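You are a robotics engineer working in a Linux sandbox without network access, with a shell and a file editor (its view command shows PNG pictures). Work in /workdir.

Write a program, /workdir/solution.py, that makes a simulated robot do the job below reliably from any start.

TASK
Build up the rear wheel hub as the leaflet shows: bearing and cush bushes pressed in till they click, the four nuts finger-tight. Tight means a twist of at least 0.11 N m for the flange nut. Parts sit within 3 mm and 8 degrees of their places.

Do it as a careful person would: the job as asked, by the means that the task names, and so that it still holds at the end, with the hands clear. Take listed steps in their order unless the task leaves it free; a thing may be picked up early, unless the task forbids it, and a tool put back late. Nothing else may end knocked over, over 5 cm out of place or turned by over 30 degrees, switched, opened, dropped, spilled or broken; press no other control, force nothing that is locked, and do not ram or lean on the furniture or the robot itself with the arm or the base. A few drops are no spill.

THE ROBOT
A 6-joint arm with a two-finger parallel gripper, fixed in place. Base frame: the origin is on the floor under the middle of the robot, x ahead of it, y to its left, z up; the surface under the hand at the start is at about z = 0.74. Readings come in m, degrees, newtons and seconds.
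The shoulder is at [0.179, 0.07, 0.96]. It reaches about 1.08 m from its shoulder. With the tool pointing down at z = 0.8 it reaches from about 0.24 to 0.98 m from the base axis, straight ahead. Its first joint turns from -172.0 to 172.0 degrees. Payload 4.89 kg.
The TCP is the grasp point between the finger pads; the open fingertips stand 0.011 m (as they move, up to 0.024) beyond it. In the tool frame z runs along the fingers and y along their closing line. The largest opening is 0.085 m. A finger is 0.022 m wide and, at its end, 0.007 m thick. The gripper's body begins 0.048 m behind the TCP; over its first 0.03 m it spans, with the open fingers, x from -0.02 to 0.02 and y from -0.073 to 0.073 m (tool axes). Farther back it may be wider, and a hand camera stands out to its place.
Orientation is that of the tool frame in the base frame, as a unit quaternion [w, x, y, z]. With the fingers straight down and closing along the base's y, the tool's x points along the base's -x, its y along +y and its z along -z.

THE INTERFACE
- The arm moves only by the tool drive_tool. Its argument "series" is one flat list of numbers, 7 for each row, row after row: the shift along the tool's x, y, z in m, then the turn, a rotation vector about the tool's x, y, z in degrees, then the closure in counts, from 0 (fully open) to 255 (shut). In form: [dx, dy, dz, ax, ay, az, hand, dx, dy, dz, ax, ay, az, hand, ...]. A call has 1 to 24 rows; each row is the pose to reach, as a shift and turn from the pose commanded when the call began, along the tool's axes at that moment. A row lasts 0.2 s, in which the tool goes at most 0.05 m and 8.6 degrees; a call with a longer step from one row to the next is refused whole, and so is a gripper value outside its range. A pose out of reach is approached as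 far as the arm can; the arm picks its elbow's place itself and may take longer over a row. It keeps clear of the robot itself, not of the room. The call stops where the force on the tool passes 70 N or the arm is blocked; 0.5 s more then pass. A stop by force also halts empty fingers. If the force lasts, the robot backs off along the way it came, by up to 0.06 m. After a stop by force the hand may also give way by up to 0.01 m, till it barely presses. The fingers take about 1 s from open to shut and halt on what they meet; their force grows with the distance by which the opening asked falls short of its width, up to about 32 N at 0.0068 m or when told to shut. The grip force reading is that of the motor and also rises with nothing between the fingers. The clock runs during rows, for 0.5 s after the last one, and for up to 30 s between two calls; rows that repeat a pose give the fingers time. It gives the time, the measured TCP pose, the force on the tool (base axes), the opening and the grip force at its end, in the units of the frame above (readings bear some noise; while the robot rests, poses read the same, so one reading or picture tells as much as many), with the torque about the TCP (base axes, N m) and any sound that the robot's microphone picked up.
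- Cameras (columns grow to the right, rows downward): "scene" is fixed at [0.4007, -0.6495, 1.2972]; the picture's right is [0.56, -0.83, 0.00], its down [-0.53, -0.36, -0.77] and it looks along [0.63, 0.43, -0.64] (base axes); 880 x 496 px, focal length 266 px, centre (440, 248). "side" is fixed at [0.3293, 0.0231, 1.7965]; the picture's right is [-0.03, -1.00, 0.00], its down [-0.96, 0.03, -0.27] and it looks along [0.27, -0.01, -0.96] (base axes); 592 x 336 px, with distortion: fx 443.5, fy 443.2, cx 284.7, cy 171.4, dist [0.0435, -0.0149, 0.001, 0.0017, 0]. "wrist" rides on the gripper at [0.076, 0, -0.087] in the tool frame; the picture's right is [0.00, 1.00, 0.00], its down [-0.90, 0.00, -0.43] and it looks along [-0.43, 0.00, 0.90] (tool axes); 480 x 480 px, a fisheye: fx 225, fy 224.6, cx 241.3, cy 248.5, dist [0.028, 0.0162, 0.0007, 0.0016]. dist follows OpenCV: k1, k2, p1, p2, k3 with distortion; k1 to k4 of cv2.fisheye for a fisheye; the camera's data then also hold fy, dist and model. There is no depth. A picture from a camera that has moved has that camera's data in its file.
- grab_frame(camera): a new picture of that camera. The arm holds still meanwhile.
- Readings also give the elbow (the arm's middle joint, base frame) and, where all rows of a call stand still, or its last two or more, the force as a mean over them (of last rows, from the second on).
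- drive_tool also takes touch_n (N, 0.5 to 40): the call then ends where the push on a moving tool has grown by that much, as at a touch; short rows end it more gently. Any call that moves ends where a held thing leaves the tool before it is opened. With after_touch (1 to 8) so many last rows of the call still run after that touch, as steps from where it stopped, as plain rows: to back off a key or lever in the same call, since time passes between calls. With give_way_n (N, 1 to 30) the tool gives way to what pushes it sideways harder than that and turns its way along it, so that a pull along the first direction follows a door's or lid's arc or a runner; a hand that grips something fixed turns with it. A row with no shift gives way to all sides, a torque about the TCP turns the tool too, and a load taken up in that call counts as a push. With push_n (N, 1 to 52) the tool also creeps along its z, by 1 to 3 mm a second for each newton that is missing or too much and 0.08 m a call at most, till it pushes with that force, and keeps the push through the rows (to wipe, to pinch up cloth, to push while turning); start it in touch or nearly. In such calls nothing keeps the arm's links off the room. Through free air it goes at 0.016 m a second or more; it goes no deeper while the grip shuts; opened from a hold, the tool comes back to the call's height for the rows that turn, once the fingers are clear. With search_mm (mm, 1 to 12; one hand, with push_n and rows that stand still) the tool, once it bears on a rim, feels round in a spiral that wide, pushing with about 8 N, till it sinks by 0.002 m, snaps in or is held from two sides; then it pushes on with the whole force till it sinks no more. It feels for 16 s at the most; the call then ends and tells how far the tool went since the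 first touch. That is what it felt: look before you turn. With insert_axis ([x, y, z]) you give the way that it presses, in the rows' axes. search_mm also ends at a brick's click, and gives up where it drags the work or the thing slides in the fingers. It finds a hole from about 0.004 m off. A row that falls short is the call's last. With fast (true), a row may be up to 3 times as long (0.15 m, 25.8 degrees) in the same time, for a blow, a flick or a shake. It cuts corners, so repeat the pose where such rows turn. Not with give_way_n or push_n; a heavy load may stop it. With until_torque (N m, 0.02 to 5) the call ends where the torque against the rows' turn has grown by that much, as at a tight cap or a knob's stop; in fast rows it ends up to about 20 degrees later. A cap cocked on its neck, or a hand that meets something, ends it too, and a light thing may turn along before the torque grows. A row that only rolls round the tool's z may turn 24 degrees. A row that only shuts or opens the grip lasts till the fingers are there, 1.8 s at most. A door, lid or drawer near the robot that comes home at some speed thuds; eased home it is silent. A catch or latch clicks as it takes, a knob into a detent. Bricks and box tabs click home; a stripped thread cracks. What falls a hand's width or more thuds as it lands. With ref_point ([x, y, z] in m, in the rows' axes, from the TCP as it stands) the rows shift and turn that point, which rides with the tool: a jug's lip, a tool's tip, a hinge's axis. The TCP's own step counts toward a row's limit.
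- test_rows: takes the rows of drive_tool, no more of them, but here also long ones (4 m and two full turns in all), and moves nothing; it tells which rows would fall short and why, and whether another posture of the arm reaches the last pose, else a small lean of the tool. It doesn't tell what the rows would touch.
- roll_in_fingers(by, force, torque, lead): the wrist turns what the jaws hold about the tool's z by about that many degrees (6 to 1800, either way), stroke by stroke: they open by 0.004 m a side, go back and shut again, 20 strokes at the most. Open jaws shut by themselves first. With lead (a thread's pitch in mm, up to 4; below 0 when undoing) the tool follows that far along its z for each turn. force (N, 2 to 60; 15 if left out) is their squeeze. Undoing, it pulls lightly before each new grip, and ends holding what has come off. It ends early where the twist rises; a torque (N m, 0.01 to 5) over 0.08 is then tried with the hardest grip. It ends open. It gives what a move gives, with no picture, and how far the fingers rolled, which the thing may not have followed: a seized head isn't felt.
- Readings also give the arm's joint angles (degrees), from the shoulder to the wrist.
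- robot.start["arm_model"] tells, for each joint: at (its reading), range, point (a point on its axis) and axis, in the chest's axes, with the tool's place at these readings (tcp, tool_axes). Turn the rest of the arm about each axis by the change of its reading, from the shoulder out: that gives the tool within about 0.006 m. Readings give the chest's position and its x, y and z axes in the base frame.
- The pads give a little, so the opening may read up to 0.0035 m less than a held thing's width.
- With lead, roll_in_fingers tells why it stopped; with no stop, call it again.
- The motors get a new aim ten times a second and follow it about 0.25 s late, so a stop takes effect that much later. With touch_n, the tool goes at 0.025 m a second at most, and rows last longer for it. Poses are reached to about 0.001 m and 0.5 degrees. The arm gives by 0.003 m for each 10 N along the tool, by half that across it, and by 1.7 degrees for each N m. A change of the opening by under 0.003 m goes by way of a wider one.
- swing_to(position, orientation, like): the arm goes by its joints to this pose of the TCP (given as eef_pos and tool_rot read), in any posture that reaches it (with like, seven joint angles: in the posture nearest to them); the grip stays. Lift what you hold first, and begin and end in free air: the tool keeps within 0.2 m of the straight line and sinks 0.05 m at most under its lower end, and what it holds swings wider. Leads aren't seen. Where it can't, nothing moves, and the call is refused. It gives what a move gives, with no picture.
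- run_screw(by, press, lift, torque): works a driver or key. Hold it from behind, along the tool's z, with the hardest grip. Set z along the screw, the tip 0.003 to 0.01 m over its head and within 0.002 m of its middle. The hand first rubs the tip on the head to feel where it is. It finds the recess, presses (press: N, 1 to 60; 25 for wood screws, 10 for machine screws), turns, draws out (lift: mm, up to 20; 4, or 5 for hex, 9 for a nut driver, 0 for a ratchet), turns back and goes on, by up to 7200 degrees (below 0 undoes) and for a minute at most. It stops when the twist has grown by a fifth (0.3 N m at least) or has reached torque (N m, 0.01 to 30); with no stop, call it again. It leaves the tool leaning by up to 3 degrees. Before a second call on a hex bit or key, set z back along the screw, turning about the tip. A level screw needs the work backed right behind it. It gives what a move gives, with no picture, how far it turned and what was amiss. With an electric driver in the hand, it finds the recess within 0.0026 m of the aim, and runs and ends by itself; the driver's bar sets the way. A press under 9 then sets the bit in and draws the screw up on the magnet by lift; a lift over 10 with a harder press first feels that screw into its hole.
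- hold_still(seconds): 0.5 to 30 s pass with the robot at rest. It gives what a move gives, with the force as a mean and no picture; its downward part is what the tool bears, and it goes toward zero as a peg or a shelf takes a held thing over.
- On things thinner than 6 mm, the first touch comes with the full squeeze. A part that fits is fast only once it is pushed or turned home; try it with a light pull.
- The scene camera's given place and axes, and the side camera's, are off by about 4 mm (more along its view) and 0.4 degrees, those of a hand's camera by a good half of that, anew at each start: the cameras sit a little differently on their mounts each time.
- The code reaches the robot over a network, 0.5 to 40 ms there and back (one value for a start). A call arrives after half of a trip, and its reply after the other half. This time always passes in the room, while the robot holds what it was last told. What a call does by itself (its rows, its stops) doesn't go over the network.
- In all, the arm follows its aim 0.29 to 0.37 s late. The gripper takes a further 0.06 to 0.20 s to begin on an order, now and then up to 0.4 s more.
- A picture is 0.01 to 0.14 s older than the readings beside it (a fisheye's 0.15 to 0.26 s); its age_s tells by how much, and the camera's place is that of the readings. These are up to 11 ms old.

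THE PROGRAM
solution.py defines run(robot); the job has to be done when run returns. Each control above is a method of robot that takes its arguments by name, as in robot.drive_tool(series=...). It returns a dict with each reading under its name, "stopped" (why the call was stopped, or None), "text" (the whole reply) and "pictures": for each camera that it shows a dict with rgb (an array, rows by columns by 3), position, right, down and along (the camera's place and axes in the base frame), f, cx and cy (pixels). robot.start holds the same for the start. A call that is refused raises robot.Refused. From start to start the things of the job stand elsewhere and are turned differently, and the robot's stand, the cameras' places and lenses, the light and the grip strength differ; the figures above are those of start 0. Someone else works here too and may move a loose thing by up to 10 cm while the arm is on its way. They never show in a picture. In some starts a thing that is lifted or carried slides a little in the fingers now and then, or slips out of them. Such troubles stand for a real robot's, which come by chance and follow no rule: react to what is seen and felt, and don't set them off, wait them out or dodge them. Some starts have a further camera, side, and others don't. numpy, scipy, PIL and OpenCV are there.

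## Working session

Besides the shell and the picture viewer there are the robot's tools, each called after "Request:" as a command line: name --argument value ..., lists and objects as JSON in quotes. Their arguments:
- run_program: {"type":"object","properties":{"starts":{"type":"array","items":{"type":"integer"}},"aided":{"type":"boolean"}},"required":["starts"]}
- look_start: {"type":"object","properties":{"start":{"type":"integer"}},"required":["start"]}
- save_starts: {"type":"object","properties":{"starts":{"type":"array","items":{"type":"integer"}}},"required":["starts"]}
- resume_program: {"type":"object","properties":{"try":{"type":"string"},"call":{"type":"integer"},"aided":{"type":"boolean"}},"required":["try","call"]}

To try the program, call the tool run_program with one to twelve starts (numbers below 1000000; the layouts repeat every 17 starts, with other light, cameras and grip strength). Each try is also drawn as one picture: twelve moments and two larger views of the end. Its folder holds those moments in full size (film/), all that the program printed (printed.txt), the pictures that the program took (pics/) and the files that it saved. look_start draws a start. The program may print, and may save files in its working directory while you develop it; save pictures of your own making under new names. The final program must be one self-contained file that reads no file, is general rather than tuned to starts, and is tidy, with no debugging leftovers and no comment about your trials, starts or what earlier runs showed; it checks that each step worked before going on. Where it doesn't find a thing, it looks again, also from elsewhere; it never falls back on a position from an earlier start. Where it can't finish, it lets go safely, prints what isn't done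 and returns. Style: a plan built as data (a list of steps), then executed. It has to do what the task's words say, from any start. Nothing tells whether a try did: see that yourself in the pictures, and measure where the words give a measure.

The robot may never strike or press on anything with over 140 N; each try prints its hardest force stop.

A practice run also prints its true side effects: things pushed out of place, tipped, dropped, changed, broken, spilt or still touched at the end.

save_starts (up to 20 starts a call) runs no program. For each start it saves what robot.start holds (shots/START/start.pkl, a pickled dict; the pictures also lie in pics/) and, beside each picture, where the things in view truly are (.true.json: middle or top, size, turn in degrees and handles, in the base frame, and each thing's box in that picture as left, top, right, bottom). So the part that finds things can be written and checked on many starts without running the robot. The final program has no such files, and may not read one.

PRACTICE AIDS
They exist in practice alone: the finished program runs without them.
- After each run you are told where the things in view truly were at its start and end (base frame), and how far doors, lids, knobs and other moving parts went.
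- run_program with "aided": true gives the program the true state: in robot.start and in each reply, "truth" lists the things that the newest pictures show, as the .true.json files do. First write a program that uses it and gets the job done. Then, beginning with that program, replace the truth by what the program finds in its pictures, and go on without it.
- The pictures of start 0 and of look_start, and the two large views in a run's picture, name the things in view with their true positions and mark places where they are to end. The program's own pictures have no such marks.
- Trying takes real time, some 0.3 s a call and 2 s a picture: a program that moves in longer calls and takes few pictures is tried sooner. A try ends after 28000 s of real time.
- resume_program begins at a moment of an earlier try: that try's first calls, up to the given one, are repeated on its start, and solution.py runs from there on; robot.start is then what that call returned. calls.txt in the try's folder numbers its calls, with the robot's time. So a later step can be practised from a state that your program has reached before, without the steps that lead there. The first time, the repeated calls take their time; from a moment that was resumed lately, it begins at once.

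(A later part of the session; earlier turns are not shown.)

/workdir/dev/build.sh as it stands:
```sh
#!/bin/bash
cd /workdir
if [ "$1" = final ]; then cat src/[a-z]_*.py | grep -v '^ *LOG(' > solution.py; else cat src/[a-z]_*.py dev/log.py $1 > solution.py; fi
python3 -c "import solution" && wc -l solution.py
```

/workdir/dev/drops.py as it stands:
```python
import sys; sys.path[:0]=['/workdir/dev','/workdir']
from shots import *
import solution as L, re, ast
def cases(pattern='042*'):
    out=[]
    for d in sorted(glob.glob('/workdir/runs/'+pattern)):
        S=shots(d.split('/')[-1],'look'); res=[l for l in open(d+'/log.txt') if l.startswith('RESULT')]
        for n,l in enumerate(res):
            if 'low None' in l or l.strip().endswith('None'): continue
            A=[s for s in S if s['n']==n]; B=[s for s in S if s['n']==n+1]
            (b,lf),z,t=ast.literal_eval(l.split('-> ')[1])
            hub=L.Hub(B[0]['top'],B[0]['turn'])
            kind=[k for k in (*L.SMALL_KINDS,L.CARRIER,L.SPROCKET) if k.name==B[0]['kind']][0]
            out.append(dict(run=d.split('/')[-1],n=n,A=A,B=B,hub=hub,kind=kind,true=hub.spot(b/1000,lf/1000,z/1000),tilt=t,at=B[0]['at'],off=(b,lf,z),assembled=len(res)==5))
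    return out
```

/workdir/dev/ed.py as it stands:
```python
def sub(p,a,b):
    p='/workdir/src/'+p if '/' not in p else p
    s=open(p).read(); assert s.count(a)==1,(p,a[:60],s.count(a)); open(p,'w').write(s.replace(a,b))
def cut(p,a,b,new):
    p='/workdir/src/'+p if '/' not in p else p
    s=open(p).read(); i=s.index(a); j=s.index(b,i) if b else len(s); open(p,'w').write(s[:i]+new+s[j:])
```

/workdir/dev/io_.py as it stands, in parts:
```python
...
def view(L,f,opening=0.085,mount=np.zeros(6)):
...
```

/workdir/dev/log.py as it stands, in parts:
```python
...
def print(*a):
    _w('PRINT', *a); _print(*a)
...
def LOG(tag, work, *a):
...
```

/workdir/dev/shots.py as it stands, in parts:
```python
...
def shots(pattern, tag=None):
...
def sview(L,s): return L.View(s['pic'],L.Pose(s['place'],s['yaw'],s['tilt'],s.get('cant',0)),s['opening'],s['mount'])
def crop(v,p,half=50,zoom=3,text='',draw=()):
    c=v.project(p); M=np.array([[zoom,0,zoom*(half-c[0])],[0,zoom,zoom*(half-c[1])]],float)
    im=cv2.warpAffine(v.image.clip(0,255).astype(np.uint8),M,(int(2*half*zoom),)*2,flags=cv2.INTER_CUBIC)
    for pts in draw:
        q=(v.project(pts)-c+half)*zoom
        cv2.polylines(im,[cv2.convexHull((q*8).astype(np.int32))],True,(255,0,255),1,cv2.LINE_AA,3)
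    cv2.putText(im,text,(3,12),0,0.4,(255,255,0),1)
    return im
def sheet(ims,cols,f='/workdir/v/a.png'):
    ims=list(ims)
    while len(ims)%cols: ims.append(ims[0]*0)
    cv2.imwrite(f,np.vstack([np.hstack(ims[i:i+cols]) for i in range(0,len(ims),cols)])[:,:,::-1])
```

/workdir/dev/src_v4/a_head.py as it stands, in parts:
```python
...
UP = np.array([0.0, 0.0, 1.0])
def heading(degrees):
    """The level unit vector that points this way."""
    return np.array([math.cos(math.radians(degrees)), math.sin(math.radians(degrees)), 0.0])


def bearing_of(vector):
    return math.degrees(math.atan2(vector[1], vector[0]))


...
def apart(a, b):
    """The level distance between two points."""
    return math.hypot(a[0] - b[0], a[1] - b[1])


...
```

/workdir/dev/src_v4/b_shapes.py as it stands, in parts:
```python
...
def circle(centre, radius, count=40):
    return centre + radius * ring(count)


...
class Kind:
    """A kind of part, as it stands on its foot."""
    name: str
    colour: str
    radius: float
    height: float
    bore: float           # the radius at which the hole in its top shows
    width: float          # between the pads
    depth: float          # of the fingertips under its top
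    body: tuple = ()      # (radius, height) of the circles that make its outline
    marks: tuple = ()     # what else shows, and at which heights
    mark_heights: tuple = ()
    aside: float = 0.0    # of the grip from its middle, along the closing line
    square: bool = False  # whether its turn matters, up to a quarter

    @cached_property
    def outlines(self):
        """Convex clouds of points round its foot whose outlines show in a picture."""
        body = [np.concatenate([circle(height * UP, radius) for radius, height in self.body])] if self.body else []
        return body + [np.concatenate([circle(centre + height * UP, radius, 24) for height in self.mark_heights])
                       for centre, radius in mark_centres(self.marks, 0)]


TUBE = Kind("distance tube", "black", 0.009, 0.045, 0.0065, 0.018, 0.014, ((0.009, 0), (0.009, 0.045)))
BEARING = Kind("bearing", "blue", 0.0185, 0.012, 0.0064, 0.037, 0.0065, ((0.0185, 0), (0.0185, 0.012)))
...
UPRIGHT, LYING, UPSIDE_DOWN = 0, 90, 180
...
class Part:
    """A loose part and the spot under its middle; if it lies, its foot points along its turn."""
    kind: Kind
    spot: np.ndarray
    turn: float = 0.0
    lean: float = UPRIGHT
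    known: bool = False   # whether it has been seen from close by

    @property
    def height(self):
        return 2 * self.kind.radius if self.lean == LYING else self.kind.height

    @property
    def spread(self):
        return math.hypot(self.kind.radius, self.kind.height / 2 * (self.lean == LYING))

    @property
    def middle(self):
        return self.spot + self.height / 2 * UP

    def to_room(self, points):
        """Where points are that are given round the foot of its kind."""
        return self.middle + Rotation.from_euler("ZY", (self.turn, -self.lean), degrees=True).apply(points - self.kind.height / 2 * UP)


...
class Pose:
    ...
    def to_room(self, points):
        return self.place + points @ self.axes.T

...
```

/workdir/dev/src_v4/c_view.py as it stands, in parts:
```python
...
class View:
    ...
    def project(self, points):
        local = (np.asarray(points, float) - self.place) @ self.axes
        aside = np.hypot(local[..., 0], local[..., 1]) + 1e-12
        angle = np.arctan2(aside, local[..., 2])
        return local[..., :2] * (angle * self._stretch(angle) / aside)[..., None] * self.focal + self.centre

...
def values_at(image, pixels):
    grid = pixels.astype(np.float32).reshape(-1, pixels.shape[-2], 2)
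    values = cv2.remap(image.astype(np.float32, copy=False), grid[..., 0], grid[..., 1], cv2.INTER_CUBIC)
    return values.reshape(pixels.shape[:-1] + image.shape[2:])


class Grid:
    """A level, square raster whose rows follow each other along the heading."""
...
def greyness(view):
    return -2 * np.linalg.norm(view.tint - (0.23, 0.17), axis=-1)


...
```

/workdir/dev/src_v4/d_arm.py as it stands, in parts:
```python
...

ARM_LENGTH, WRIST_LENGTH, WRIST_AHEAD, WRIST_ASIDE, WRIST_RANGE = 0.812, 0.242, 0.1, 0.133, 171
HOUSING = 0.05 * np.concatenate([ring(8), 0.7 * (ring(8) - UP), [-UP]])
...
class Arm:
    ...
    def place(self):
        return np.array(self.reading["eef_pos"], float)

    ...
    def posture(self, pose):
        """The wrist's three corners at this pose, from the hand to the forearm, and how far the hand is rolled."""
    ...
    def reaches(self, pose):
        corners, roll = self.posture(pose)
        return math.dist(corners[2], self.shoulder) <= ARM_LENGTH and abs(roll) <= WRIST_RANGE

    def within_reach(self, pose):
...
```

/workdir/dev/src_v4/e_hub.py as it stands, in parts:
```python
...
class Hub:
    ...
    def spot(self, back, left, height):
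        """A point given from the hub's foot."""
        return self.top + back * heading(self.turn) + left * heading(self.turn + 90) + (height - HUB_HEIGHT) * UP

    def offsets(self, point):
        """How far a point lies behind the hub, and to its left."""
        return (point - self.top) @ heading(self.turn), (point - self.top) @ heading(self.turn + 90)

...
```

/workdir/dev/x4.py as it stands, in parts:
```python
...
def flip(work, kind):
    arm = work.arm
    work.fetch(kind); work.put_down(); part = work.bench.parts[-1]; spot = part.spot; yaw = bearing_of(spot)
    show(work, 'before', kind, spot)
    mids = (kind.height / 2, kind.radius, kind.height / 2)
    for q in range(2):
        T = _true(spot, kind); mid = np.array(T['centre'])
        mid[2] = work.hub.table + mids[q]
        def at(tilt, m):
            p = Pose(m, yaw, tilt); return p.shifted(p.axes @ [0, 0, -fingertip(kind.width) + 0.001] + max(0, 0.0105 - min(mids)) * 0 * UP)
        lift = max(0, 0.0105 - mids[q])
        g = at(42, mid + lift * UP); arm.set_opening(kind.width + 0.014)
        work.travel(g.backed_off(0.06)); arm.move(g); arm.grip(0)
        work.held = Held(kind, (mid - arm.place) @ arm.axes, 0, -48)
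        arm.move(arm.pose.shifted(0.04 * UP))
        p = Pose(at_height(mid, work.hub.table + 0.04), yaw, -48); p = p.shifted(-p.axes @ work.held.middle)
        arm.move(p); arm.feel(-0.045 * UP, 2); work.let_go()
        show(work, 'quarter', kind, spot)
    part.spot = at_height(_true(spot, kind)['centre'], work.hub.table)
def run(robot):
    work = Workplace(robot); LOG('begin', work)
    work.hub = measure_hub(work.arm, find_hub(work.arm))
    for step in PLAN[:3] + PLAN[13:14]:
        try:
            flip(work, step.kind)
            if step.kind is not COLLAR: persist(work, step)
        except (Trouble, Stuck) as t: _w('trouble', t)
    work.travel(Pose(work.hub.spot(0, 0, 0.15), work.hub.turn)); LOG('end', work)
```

View /workdir/v/a.png

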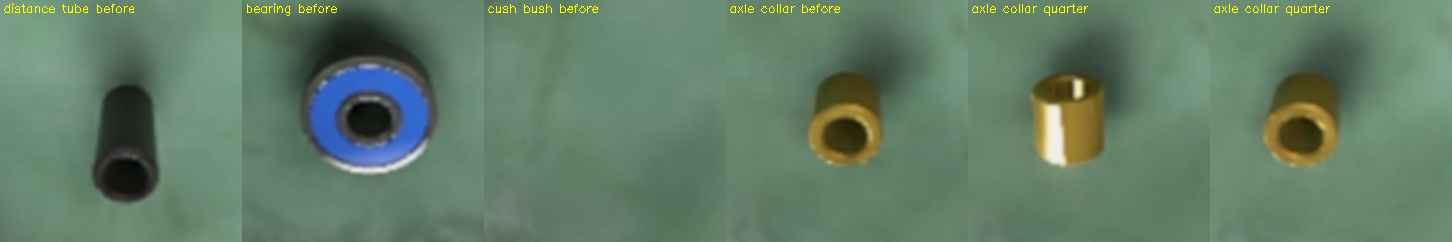

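```bash
cd /workdir; python3 - <<'E'
import sys; sys.path[:0]=['dev','.']
from shots import *
for s in shots('043*','end'):
    if 'what' in s: print(s['kind'],s['foot'],s['place'])
from ed import *
sub('d_arm.py','''        corners, roll = self.posture(pose)
        return math.dist(corners[2], self.shoulder) <= ARM_LENGTH and abs(roll) <= WRIST_RANGE
''','''        (*_, forearm), roll = self.posture(pose)
        clear_of_body = apart(forearm, self.shoulder) > BODY_RADIUS + 0.9 * max(0, self.shoulder[2] + 0.01 - forearm[2])
        return clear_of_body and math.dist(forearm, self.shoulder) <= ARM_LENGTH and abs(roll) <= WRIST_RANGE
''')
sub('d_arm.py','''ARM_LENGTH, WRIST_LENGTH, WRIST_AHEAD, WRIST_ASIDE, WRIST_RANGE = 0.812, 0.242, 0.1, 0.133, 171''','''BODY_RADIUS, ARM_LENGTH, WRIST_LENGTH, WRIST_AHEAD, WRIST_ASIDE, WRIST_RANGE = 0.155, 0.812, 0.242, 0.1, 0.133, 171''')
E
sed -i 's/^def run(robot):/Space.free_spot = lambda self, f=Space.free_spot: (setattr(self, "room", self.room * ~self.bench.around(np.zeros(3), 0.58)), f(self))[1]\ndef run(robot):/; s/PLAN\[:3\] + PLAN\[13:14\]/PLAN[:3]/' dev/x4.py; dev/build.sh dev/x4.py
```

```text
distance tube [0.46814636 0.1100282  0.73986667] [0.4686 0.1105 0.8097]
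bearing [ 0.45814559 -0.00997173  0.73986667] [ 0.4581 -0.0115  0.7771]
cush bush [0.44414713 0.23002835 0.73986667] [0.442  0.2299 0.7874]
axle collar [0.46614791 0.35202821 0.73986667] [0.4641 0.3491 0.784 ]
axle collar [0.46614791 0.35202821 0.73986667] [0.4659 0.3533 0.7865]
axle collar [0.46614791 0.35202821 0.73986667] [0.4659 0.3525 0.785 ]
1450 solution.py
```

Request:
run_program --starts '[17]' --aided true

```text
start 17: the program crashed; ended at 149 s after 80 calls; force stops 0; side effects: none; picture: runs/044_start17/film.png
truly, at the start (base frame, m): distance tube middle [0.573, 0.119, 0.762], turned 179.0 degrees; sprocket carrier middle [0.508, -0.167, 0.761], turned 142.0 degrees; bright drive sprocket middle [0.653, 0.279, 0.757], turned -101.0 degrees; axle collar middle [0.8, 0.02, 0.75], turned -29.0 degrees; wheel bearing middle [0.532, -0.003, 0.746], turned 23.0 degrees; cush bush middle [0.632, -0.287, 0.752], turned 141.0 degrees; cush bush middle [0.639, -0.094, 0.752], turned -60.0 degrees; cush bush middle [0.538, -0.29, 0.752], turned 73.0 degrees; cush bush middle [0.687, -0.324, 0.752], turned 177.0 degrees; flange nut middle [0.796, 0.221, 0.746], turned 138.0 degrees; flange nut middle [0.824, 0.332, 0.746], turned 76.0 degrees; flange nut middle [0.854, 0.273, 0.746], turned -118.0 degrees; flange nut middle [0.719, -0.157, 0.746], turned -147.0 degrees; sprocket board middle [0.653, 0.279, 0.747], turned -101.0 degrees
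truly, at the end (base frame, m): 
Traceback (most recent call last):
  File "solution.py", line 1447, in run
    flip(work, step.kind)
    ~~~~^^^^^^^^^^^^^^^^^
  File "solution.py", line 1440, in flip
    part.spot = at_height(_true(spot, kind)['centre'], work.hub.table)
                          ~~~~~~~~~~~~~~~~~^^^^^^^^^^
TypeError: 'NoneType' object is not subscriptable
```

```bash
cd /workdir; grep -v "inhand\|slide\|bore\|inspect" runs/044*/log.txt | cut -c1-230; dev/build.sh; python3 - <<'E'
import sys; sys.path[:0]=['dev','.']
from shots import *
import solution as L
S=[s for s in shots('044*','end') if 'what' in s]
sheet([crop(sview(L,s),s['foot']+[0,0,0.012],55,2.2,s['kind']+' '+s['what']) for s in S],5)
E
```

```text
    0 #0 begin
       sprocket 0.84
   67 #45 survey hub [0.6602 0.0301 0.8279] -0.0733 rier cket ring bush tube bush bush ring ring bush  nut llar  nut llar  nut  nut
   92 #53 took distance tube opening 0.0171 foot [-0.3, 0.0, 31.7] 0.0 off [0.6, -0.0, -0.9] yaw/tilt 103.63 0
before {'name': 'distance tube', 'centre': [0.466, 0.348, 0.762], 'size': [0.018, 0.018, 0.045], 'yaw': 112.0, 'tilt': 0, 'foot_top_z': [0.74, 0.785]}
quarter {'name': 'distance tube', 'centre': [0.466, 0.348, 0.749], 'size': [0.018, 0.018, 0.045], 'yaw': 126.0, 'tilt': 90, 'foot_top_z': [0.738, 0.76]}
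quarter None
1416 solution.py
```

View /workdir/v/a.png

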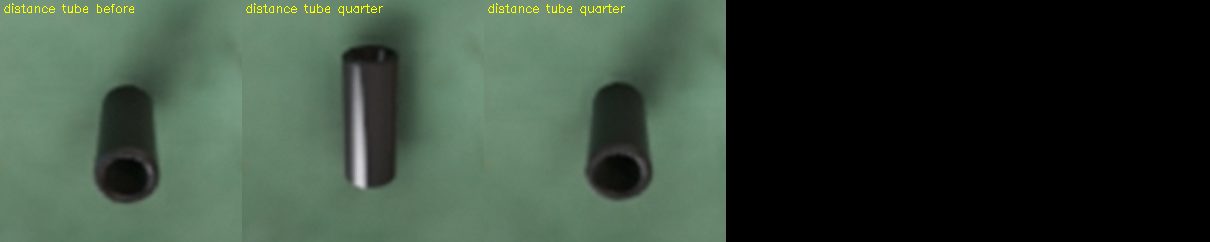

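```bash
cd /workdir; sed -i "s/^    part.spot = at_height(_true.*//; s/T = _true(spot, kind); mid = np.array(T\['centre'\])/T = _true(spot, kind); mid = np.array(T['centre'] if T and apart(T['centre'], spot) < 0.1 else spot)/" dev/x4.py; dev/build.sh dev/x4.py
```

```text
1450 solution.py
```

Request:
run_program --starts '[34]' --aided true

```text
start 34: the program ran to its end; ended at 356 s after 204 calls; force stops 0; side effects: none; picture: runs/045_start34/film.png
truly, at the start (base frame, m): distance tube middle [0.573, 0.119, 0.762], turned 179.0 degrees; sprocket carrier middle [0.508, -0.167, 0.761], turned 142.0 degrees; bright drive sprocket middle [0.653, 0.279, 0.757], turned -101.0 degrees; axle collar middle [0.8, 0.02, 0.75], turned -29.0 degrees; wheel bearing middle [0.532, -0.003, 0.746], turned 23.0 degrees; cush bush middle [0.632, -0.287, 0.752], turned 141.0 degrees; cush bush middle [0.639, -0.094, 0.752], turned -60.0 degrees; cush bush middle [0.538, -0.29, 0.752], turned 73.0 degrees; cush bush middle [0.687, -0.324, 0.752], turned 177.0 degrees; flange nut middle [0.796, 0.221, 0.746], turned 138.0 degrees; flange nut middle [0.824, 0.332, 0.746], turned 76.0 degrees; flange nut middle [0.854, 0.273, 0.746], turned -118.0 degrees; flange nut middle [0.719, -0.157, 0.746], turned -147.0 degrees
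truly, at the end (base frame, m):
```

```bash
cd /workdir; grep -v "slide\|bore\|inspect" runs/045*/log.txt | cut -c1-230; dev/build.sh; python3 - <<'E'
import sys; sys.path[:0]=['dev','.']
from shots import *
import solution as L
S=[s for s in shots('045*','end') if 'what' in s]
sheet([crop(sview(L,s),s['foot']+[0,0,0.012],55,2.2,s['kind']+' '+s['what']) for s in S][3:],6)
E
```

```text
    0 #0 begin
       sprocket 0.98
   64 #45 survey hub [0.66   0.0298 0.828 ] -0.0252 rier cket ring bush tube bush bush ring ring bush  nut  nut llar  nut  nut
   90 #53 took distance tube opening 0.0173 foot [-0.1, -0.0, 32.6] 0.0 off [0.1, -0.1, -0.0] yaw/tilt 103.6 0
before {'name': 'distance tube', 'centre': [0.465, 0.345, 0.762], 'size': [0.018, 0.018, 0.045], 'yaw': 112.0, 'tilt': 0, 'foot_top_z': [0.74, 0.785]}
quarter {'name': 'distance tube', 'centre': [0.465, 0.344, 0.749], 'size': [0.018, 0.018, 0.045], 'yaw': 126.0, 'tilt': 90, 'foot_top_z': [0.738, 0.76]}
quarter {'name': 'distance tube', 'centre': [0.467, 0.344, 0.762], 'size': [0.018, 0.018, 0.045], 'yaw': 142.0, 'tilt': 180, 'foot_top_z': [0.74, 0.785]}
  153 #87 took distance tube opening 0.0176 foot [0.1, -0.0, 32.5] 0.0 off [-0.2, 0.2, -0.1] yaw/tilt 32.39 0
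  157 #90 inhand opening 0.0176 true-thought [-0.3, 0.2, -22.4] turn -0.0 tilt 180
  162 #92 lowered distance tube reached -29.9 off [0.1, 0.2] F [0.3, 0.7, -0.8]
  171 #98 top 4 N excess 0.1 clicks 0
  180 #105 took bearing opening 0.0365 foot [0.1, -0.0, 23.0] 0.0 off [0.2, 0.7, 0.7] yaw/tilt 3.65 0
before {'name': 'wheel bearing', 'centre': [0.466, 0.346, 0.746], 'size': [0.037, 0.037, 0.012], 'yaw': 56.0, 'tilt': 0, 'foot_top_z': [0.74, 0.752]}
quarter {'name': 'wheel bearing', 'centre': [0.464, 0.349, 0.758], 'size': [0.037, 0.037, 0.012], 'yaw': 126.0, 'tilt': 90, 'foot_top_z': [0.735, 0.781]}
quarter {'name': 'wheel bearing', 'centre': [0.462, 0.35, 0.746], 'size': [0.037, 0.037, 0.012], 'yaw': -158.0, 'tilt': 180, 'foot_top_z': [0.74, 0.752]}
  244 #139 took bearing opening 0.0356 foot [-0.4, -0.0, 21.7] 0.0 off [-0.7, -0.2, -0.6] yaw/tilt 33.18 0
  249 #142 inhand opening 0.0356 true-thought [0.1, 0.5, -6.3] turn 0.0 tilt 180
  252 #144 lowered bearing reached -4.2 off [-0.1, 0.3] F [-0.4, 0.1, -0.2]
      heard snap at 260.7
  262 #150 top 12 N excess 0.1 clicks 1
  272 #157 took cush bush opening 0.0218 foot [-0.8, -0.0, 24.2] 0.0 off [-0.2, -0.1, 0.2] yaw/tilt 51.62 0
before None
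quarter None
quarter None
  336 #191 took cush bush opening 0.0212 foot [-0.3, 0.0, 24.1] 0.0 off [0.0, -0.2, 0.1] yaw/tilt 32.56 0
  341 #194 inhand opening 0.0212
  344 #196 lowered cush bush 1 reached -9.8 off [0.4, 0.1] F [-1.5, -1.5, 1.4]
      heard snap at 353.1
  354 #202 top 12 N excess 0.1 clicks 2
  356 #203 end clicks 2 []
1416 solution.py
```

View /workdir/v/a.png

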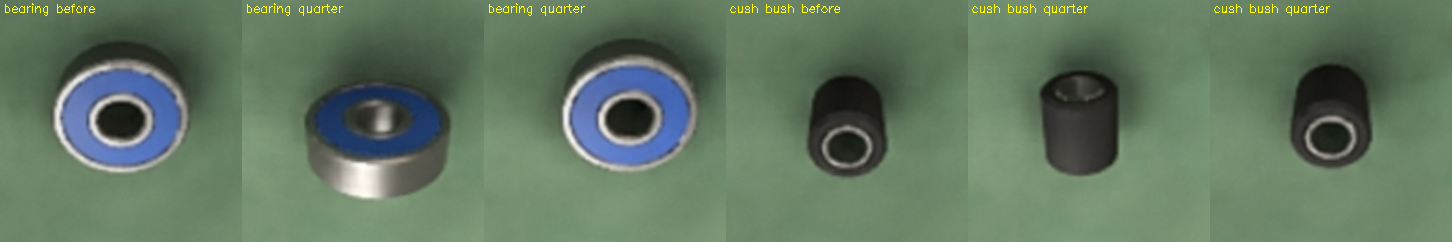

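```bash
cd /workdir; python3 - <<'E'
import sys; sys.path[:0]=['dev','.']
from ed import *
sub('b_shapes.py','''        return 2 * self.kind.radius if self.lean == LYING else self.kind.height
''','''        along, _, _ = np.abs(heading(self.lean))
        return along * self.kind.height + 2 * self.kind.radius * math.sin(math.radians(self.lean))
''')
sub('b_shapes.py','''        along, _, _ = np.abs(heading(self.lean))
        return along * self.kind.height + 2 * self.kind.radius * math.sin(math.radians(self.lean))
''','''        return np.abs(heading(self.lean)) @ [self.kind.height, 2 * self.kind.radius, 0]
''')
sub('b_shapes.py','''    """A loose part and the spot under its middle; if it lies, its foot points along its turn."""''','''    """A loose part and the spot under its middle; if it leans or lies, its foot points along its turn."""''')
sub('b_shapes.py','''    @cached_property
    def outlines(self):
        """Convex clouds of points round its foot whose outlines show in a picture."""
        body = [np.concatenate([circle(height * UP, radius) for radius, height in self.body])] if self.body else []
        return body + [''','''    @cached_property
    def hull(self):
        """Points round its foot that span its body."""
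        return np.concatenate([circle(height * UP, radius) for radius, height in self.body or ((self.radius, 0), (self.radius, self.height))])

    @cached_property
    def outlines(self):
        """Convex clouds of points round its foot whose outlines show in a picture."""
        return [self.hull] * bool(self.body) + [''')
E
cat > src/f_stray.py <<'E'


# ---------------------------------------------------------------- parts that have fallen


def news(before, view, kind, anchor):
    """How far each pixel speaks for a part of this kind that has come since the earlier view from there: from -1 to 1."""
    old, new = (np.log(cv2.GaussianBlur(each.image, (0, 0), 0.7) + 15) for each in (before, view))
    old = ndimage.shift(old, (*(view.project(anchor) - before.project(anchor))[::-1], 0), order=1) + np.median(new - old, (0, 1))
    change = np.maximum(new - cv2.dilate(old, None), cv2.erode(old, None) - new).max(-1)
    warm = view.tint @ [1, -1]
    neutral = np.maximum((greyness(view) + 0.55) / 0.25, (0.3 - view.shade) / 0.1)
    likely = {"brass": (warm - 0.5) / 0.5, "blue": np.maximum(neutral, (-warm - 0.1) / 0.2)}.get(kind.colour, neutral).clip(0, 1)
    return ((likely * (0.7 + 1.3 * np.clip((change - 0.05) / 0.35, 0, 1)) - 1) * view.clear * before.clear).astype(np.float32)


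def in_sight(view, points, columns):
    """Whether no broad column hides these points."""
    free = np.ones(points.shape[:-1], bool)
    for top, radius in columns:
        if radius > 0.05:
            share = (top[2] - points[..., 2:]) / (view.place[2] - points[..., 2:])
            free &= (share[..., 0] < 0) | (np.linalg.norm(points + share * (view.place - points) - top, axis=-1) > radius)
    return free


def window(view, image, part):
    """The values of an image round the part, and how far the part covers each of them."""
    outline = cv2.convexHull(np.rint(8 * view.project(part.to_room(part.kind.hull))).astype(np.int32))
    first = np.clip(outline.min((0, 1)) // 8, 0, len(image) - 1)
    last = np.maximum(outline.max((0, 1)) // 8 + 2, first + 1)
    values = image[first[1]:last[1], first[0]:last[0]]
    return values, cv2.fillConvexPoly(np.zeros(values.shape, np.uint8), outline - 8 * first, 255, cv2.LINE_AA, 3) / 255


def newcomers(earlier, views, kind, hub, columns):
    """Parts of this kind that show in the views and not in the earlier ones, in any attitude; the clearest first."""
    images = [news(*pair, kind, hub.top) for pair in zip(earlier, views)]
    grid, random = Grid(hub.top, 0.4, 0.004), np.random.default_rng(0)
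    points = np.array([grid.points(hub.table + height) for height in np.arange(0.006, 0.135, 0.006)])
    seen = [in_sight(view, points + 0.006 * UP, columns) for view in views]
    pixels = [view.project(points) for view in views]

    def placed(values):
        part = Part(kind, values[:3], bearing_of(values[3:]), math.degrees(math.atan2(math.hypot(*values[3:5]), values[5])))
        return replace(part, spot=part.spot - part.height / 2 * UP)

    def windows(part):
        return [window(view, image, part) for view, image in zip(views, images) if in_sight(view, part.middle + 0.006 * UP, columns)]

    def merit(values):
        part = placed(values)
        return sum(np.sum(image * cover) for image, cover in windows(part)) if part.spot[2] > hub.table - 0.003 else -math.inf

    for _ in range(3):
        rough = sum(values_at(cv2.GaussianBlur(image, (0, 0), 400 * kind.radius), where) * free for image, where, free in zip(images, pixels, seen))
        middle = points[np.unravel_index(rough.argmax(), rough.shape)]
        tries = np.hstack([random.normal(middle, 0.003 + 0.15 * kind.radius, (200, 3)), random.normal(size=(200, 3))])
        for spread in np.geomspace(0.6, 0.04, 14):
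            tries[:, 3:] /= np.linalg.norm(tries[:, 3:], axis=1, keepdims=True)
            best = np.array(sorted(tries, key=merit)[-8:])
            tries = np.vstack([best, random.normal(np.repeat(best, 8, 0), spread * np.repeat([0.003 + 0.2 * kind.radius, 0.7], 3))])
        part = placed(best[-1])
        support = sorted(np.sum(image * cover) / (np.sum(cover) + 1) for image, cover in windows(part))
        LOG("newcomer", None, kind.name, np.round(hub.offsets(part.middle), 3), part.middle[2] - hub.table, part.lean, np.round(support, 2))
        yield part, support
        for image, cover in windows(part):
            image[:] = np.minimum(image, 0)
E
dev/build.sh
cat > dev/t26.py <<'E'
from drops import *
import time
L.LOG=lambda *a:None
C=[c for c in cases(sys.argv[3] if len(sys.argv)>3 else '042*')]
C=[c for c in C if (c['off'][2]>13)==(sys.argv[1]=='up')]
a,b=map(int,sys.argv[2].split(':'))
ims=[]
for k,c in list(enumerate(C))[a:b]:
    hub=c['hub']; A=[sview(L,s) for s in c['A']]; B=[sview(L,s) for s in c['B']]
    cols=[(hub.spot(0,0,0.06),0.069),(hub.top,0.056)]+[(hub.spot(0,0,0.104),0.073)]*c['assembled']
    t=time.time(); g=L.newcomers(A,B,c['kind'],hub,cols); R=[next(g),next(g)]
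    print(k,c['run'][-2:],c['kind'].name[-8:],c['off'],c['tilt'],*['| err %s lean %d sup %s'%(((p.middle-c['true'])*1000).round(),p.lean,np.round(s,2)) for p,s in R],round(time.time()-t,1))
    p=R[0][0]; h=85 if c['kind'].square else 32
    for x,y in zip(A,B): ims.append(crop(y,c['true'],h,60/h,'%d'%k,[p.to_room(p.kind.hull)]))
    for x,y in zip(A,B):
        e=L.news(x,y,c['kind'],hub.top); y.image=np.stack([(-e).clip(0),e.clip(0),e.clip(0)],-1)*255; ims.append(crop(y,c['true'],h,60/h,'',[p.to_room(p.kind.hull)]))
sheet(ims,8)
E
cd dev; python3 t26.py up 0:20; python3 -c "
import cv2,numpy as np; a=cv2.imread('/workdir/v/a.png'); a=np.hstack([a[:1200],a[1200:]]); cv2.imwrite('/workdir/v/a.png',a)"
```

```text
1488 solution.py
0 17 ange nut (46.8, -16.9, 112) 97 | err [-2. -1.  2.] lean 62 sup [-0.6  -0.22  0.07  0.13] | err [-185.  417.  -83.] lean 67 sup [0. 0. 0. 0.] 7.3
1 17 ange nut (-0.3, 24.0, 114) 34 | err [-0.  0. -1.] lean 115 sup [-0.12  0.14  0.35  0.41] | err [124. 374. -37.] lean 107 sup [0. 0. 0. 0.] 7.4
2 17 ange nut (45.7, 44.1, 110) 0 | err [-0.  1. -1.] lean 69 sup [-0.16  0.    0.24  0.26] | err [-180.  267.  -32.] lean 63 sup [0. 0. 0. 0.] 7.8
3 18 ange nut (-30.4, 16.5, 110) 0 | err [-1.  0. -1.] lean 98 sup [-0.1   0.12  0.16  0.24] | err [163. 314. -57.] lean 67 sup [0. 0. 0. 0.] 7.7
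4 18 e collar (0.2, -39.2, 114) 0 | err [-0. -0.  0.] lean 63 sup [-0.13 -0.12  0.27  0.3 ] | err [ -74.  419. -103.] lean 61 sup [0. 0. 0. 0.] 6.9
5 19 ange nut (68.8, 67.9, 26) 0 | err [  0.  -3. -18.] lean 113 sup [0.31] | err [ 51. 330.  51.] lean 107 sup [0. 0. 0. 0.] 6.2
6 19 ange nut (1.9, 0.9, 112) 65 | err [-0.  1. -1.] lean 61 sup [0.11 0.19 0.21 0.26] | err [ 86. 353.  -5.] lean 107 sup [0. 0. 0. 0.] 8.2
7 19 ange nut (-75.2, 177.8, 14) 97 | err [ 0. -1. -2.] lean 112 sup [-0.09  0.34  0.42  0.44] | err [-194.  -37.   48.] lean 125 sup [0. 0. 0. 0.] 7.8
8 21  carrier (-74.3, -100.9, 31) 22 | err [ 1. -3.  4.] lean 157 sup [0.42 0.66 0.75 0.82] | err [ 52. 368.  53.] lean 42 sup [0. 0. 0. 0.] 6.2
9 21 sprocket (-11.4, 106.3, 52) 38 | err [-2. -1.  2.] lean 141 sup [0.05 0.06 0.16 0.3 ] | err [-124.  342.   24.] lean 112 sup [0. 0. 0. 0.] 6.3
10 22 ange nut (-3.0, 33.1, 110) 0 | err [ 0.  1. -1.] lean 69 sup [0.06 0.08 0.13 0.29] | err [-118.  361.  -99.] lean 61 sup [0. 0. 0. 0.] 7.8
11 22 ange nut (1.9, 52.2, 105) 103 | err [ -5.   2. -17.] lean 29 sup [] | err [  3.  -1. -11.] lean 74 sup [] 4.9
12 23 bearing (-20.4, -33.6, 94) 0 | err [ 0.  1. -3.] lean 12 sup [0.52 0.67 0.73 0.74] | err [-58. 390. -72.] lean 58 sup [0. 0. 0. 0.] 6.5
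13 23 ush bush (-3.5, 0.4, 87) 133 | err [ 2. -3. -5.] lean 57 sup [0.25 0.32 0.35 0.37] | err [ 382. -220.   40.] lean 70 sup [0.   0.   0.   0.16] 6.7
14 23 ush bush (9.3, -42.1, 99) 78 | err [ 3. -3. -4.] lean 63 sup [0.32 0.59 0.67 0.68] | err [-69. 336. -44.] lean 50 sup [0. 0. 0. 0.] 6.2
15 23 ange nut (61.6, 15.9, 66) 0 | err [ 0. -0. -2.] lean 87 sup [0.22 0.37] | err [248. 219.  47.] lean 61 sup [0. 0. 0. 0.] 6.1
16 23  carrier (123.9, -187.7, 21) 0 | err [1. 3. 8.] lean 10 sup [0.1  0.16 0.34 0.37] | err [-35. 605.  39.] lean 42 sup [0. 0. 0. 0.] 6.2
17 25 nce tube (-3.9, 8.3, 92) 122 | err [ 1.  3. -4.] lean 76 sup [0.38 0.47 0.67 0.71] | err [-19. -13. -15.] lean 43 sup [] 5.1
18 25 bearing (-0.4, -64.5, 79) 90 | err [ -1.  10. -25.] lean 94 sup [0.29 0.52] | err [-49. 385. -36.] lean 61 sup [0. 0. 0. 0.] 5.5
19 25 sprocket (-2.6, 124.3, 39) 25 | err [-160.  169.  132.] lean 52 sup [0. 0. 0. 0.] | err [-142.  186.  105.] lean 51 sup [0. 0. 0. 0.] 6.4
```

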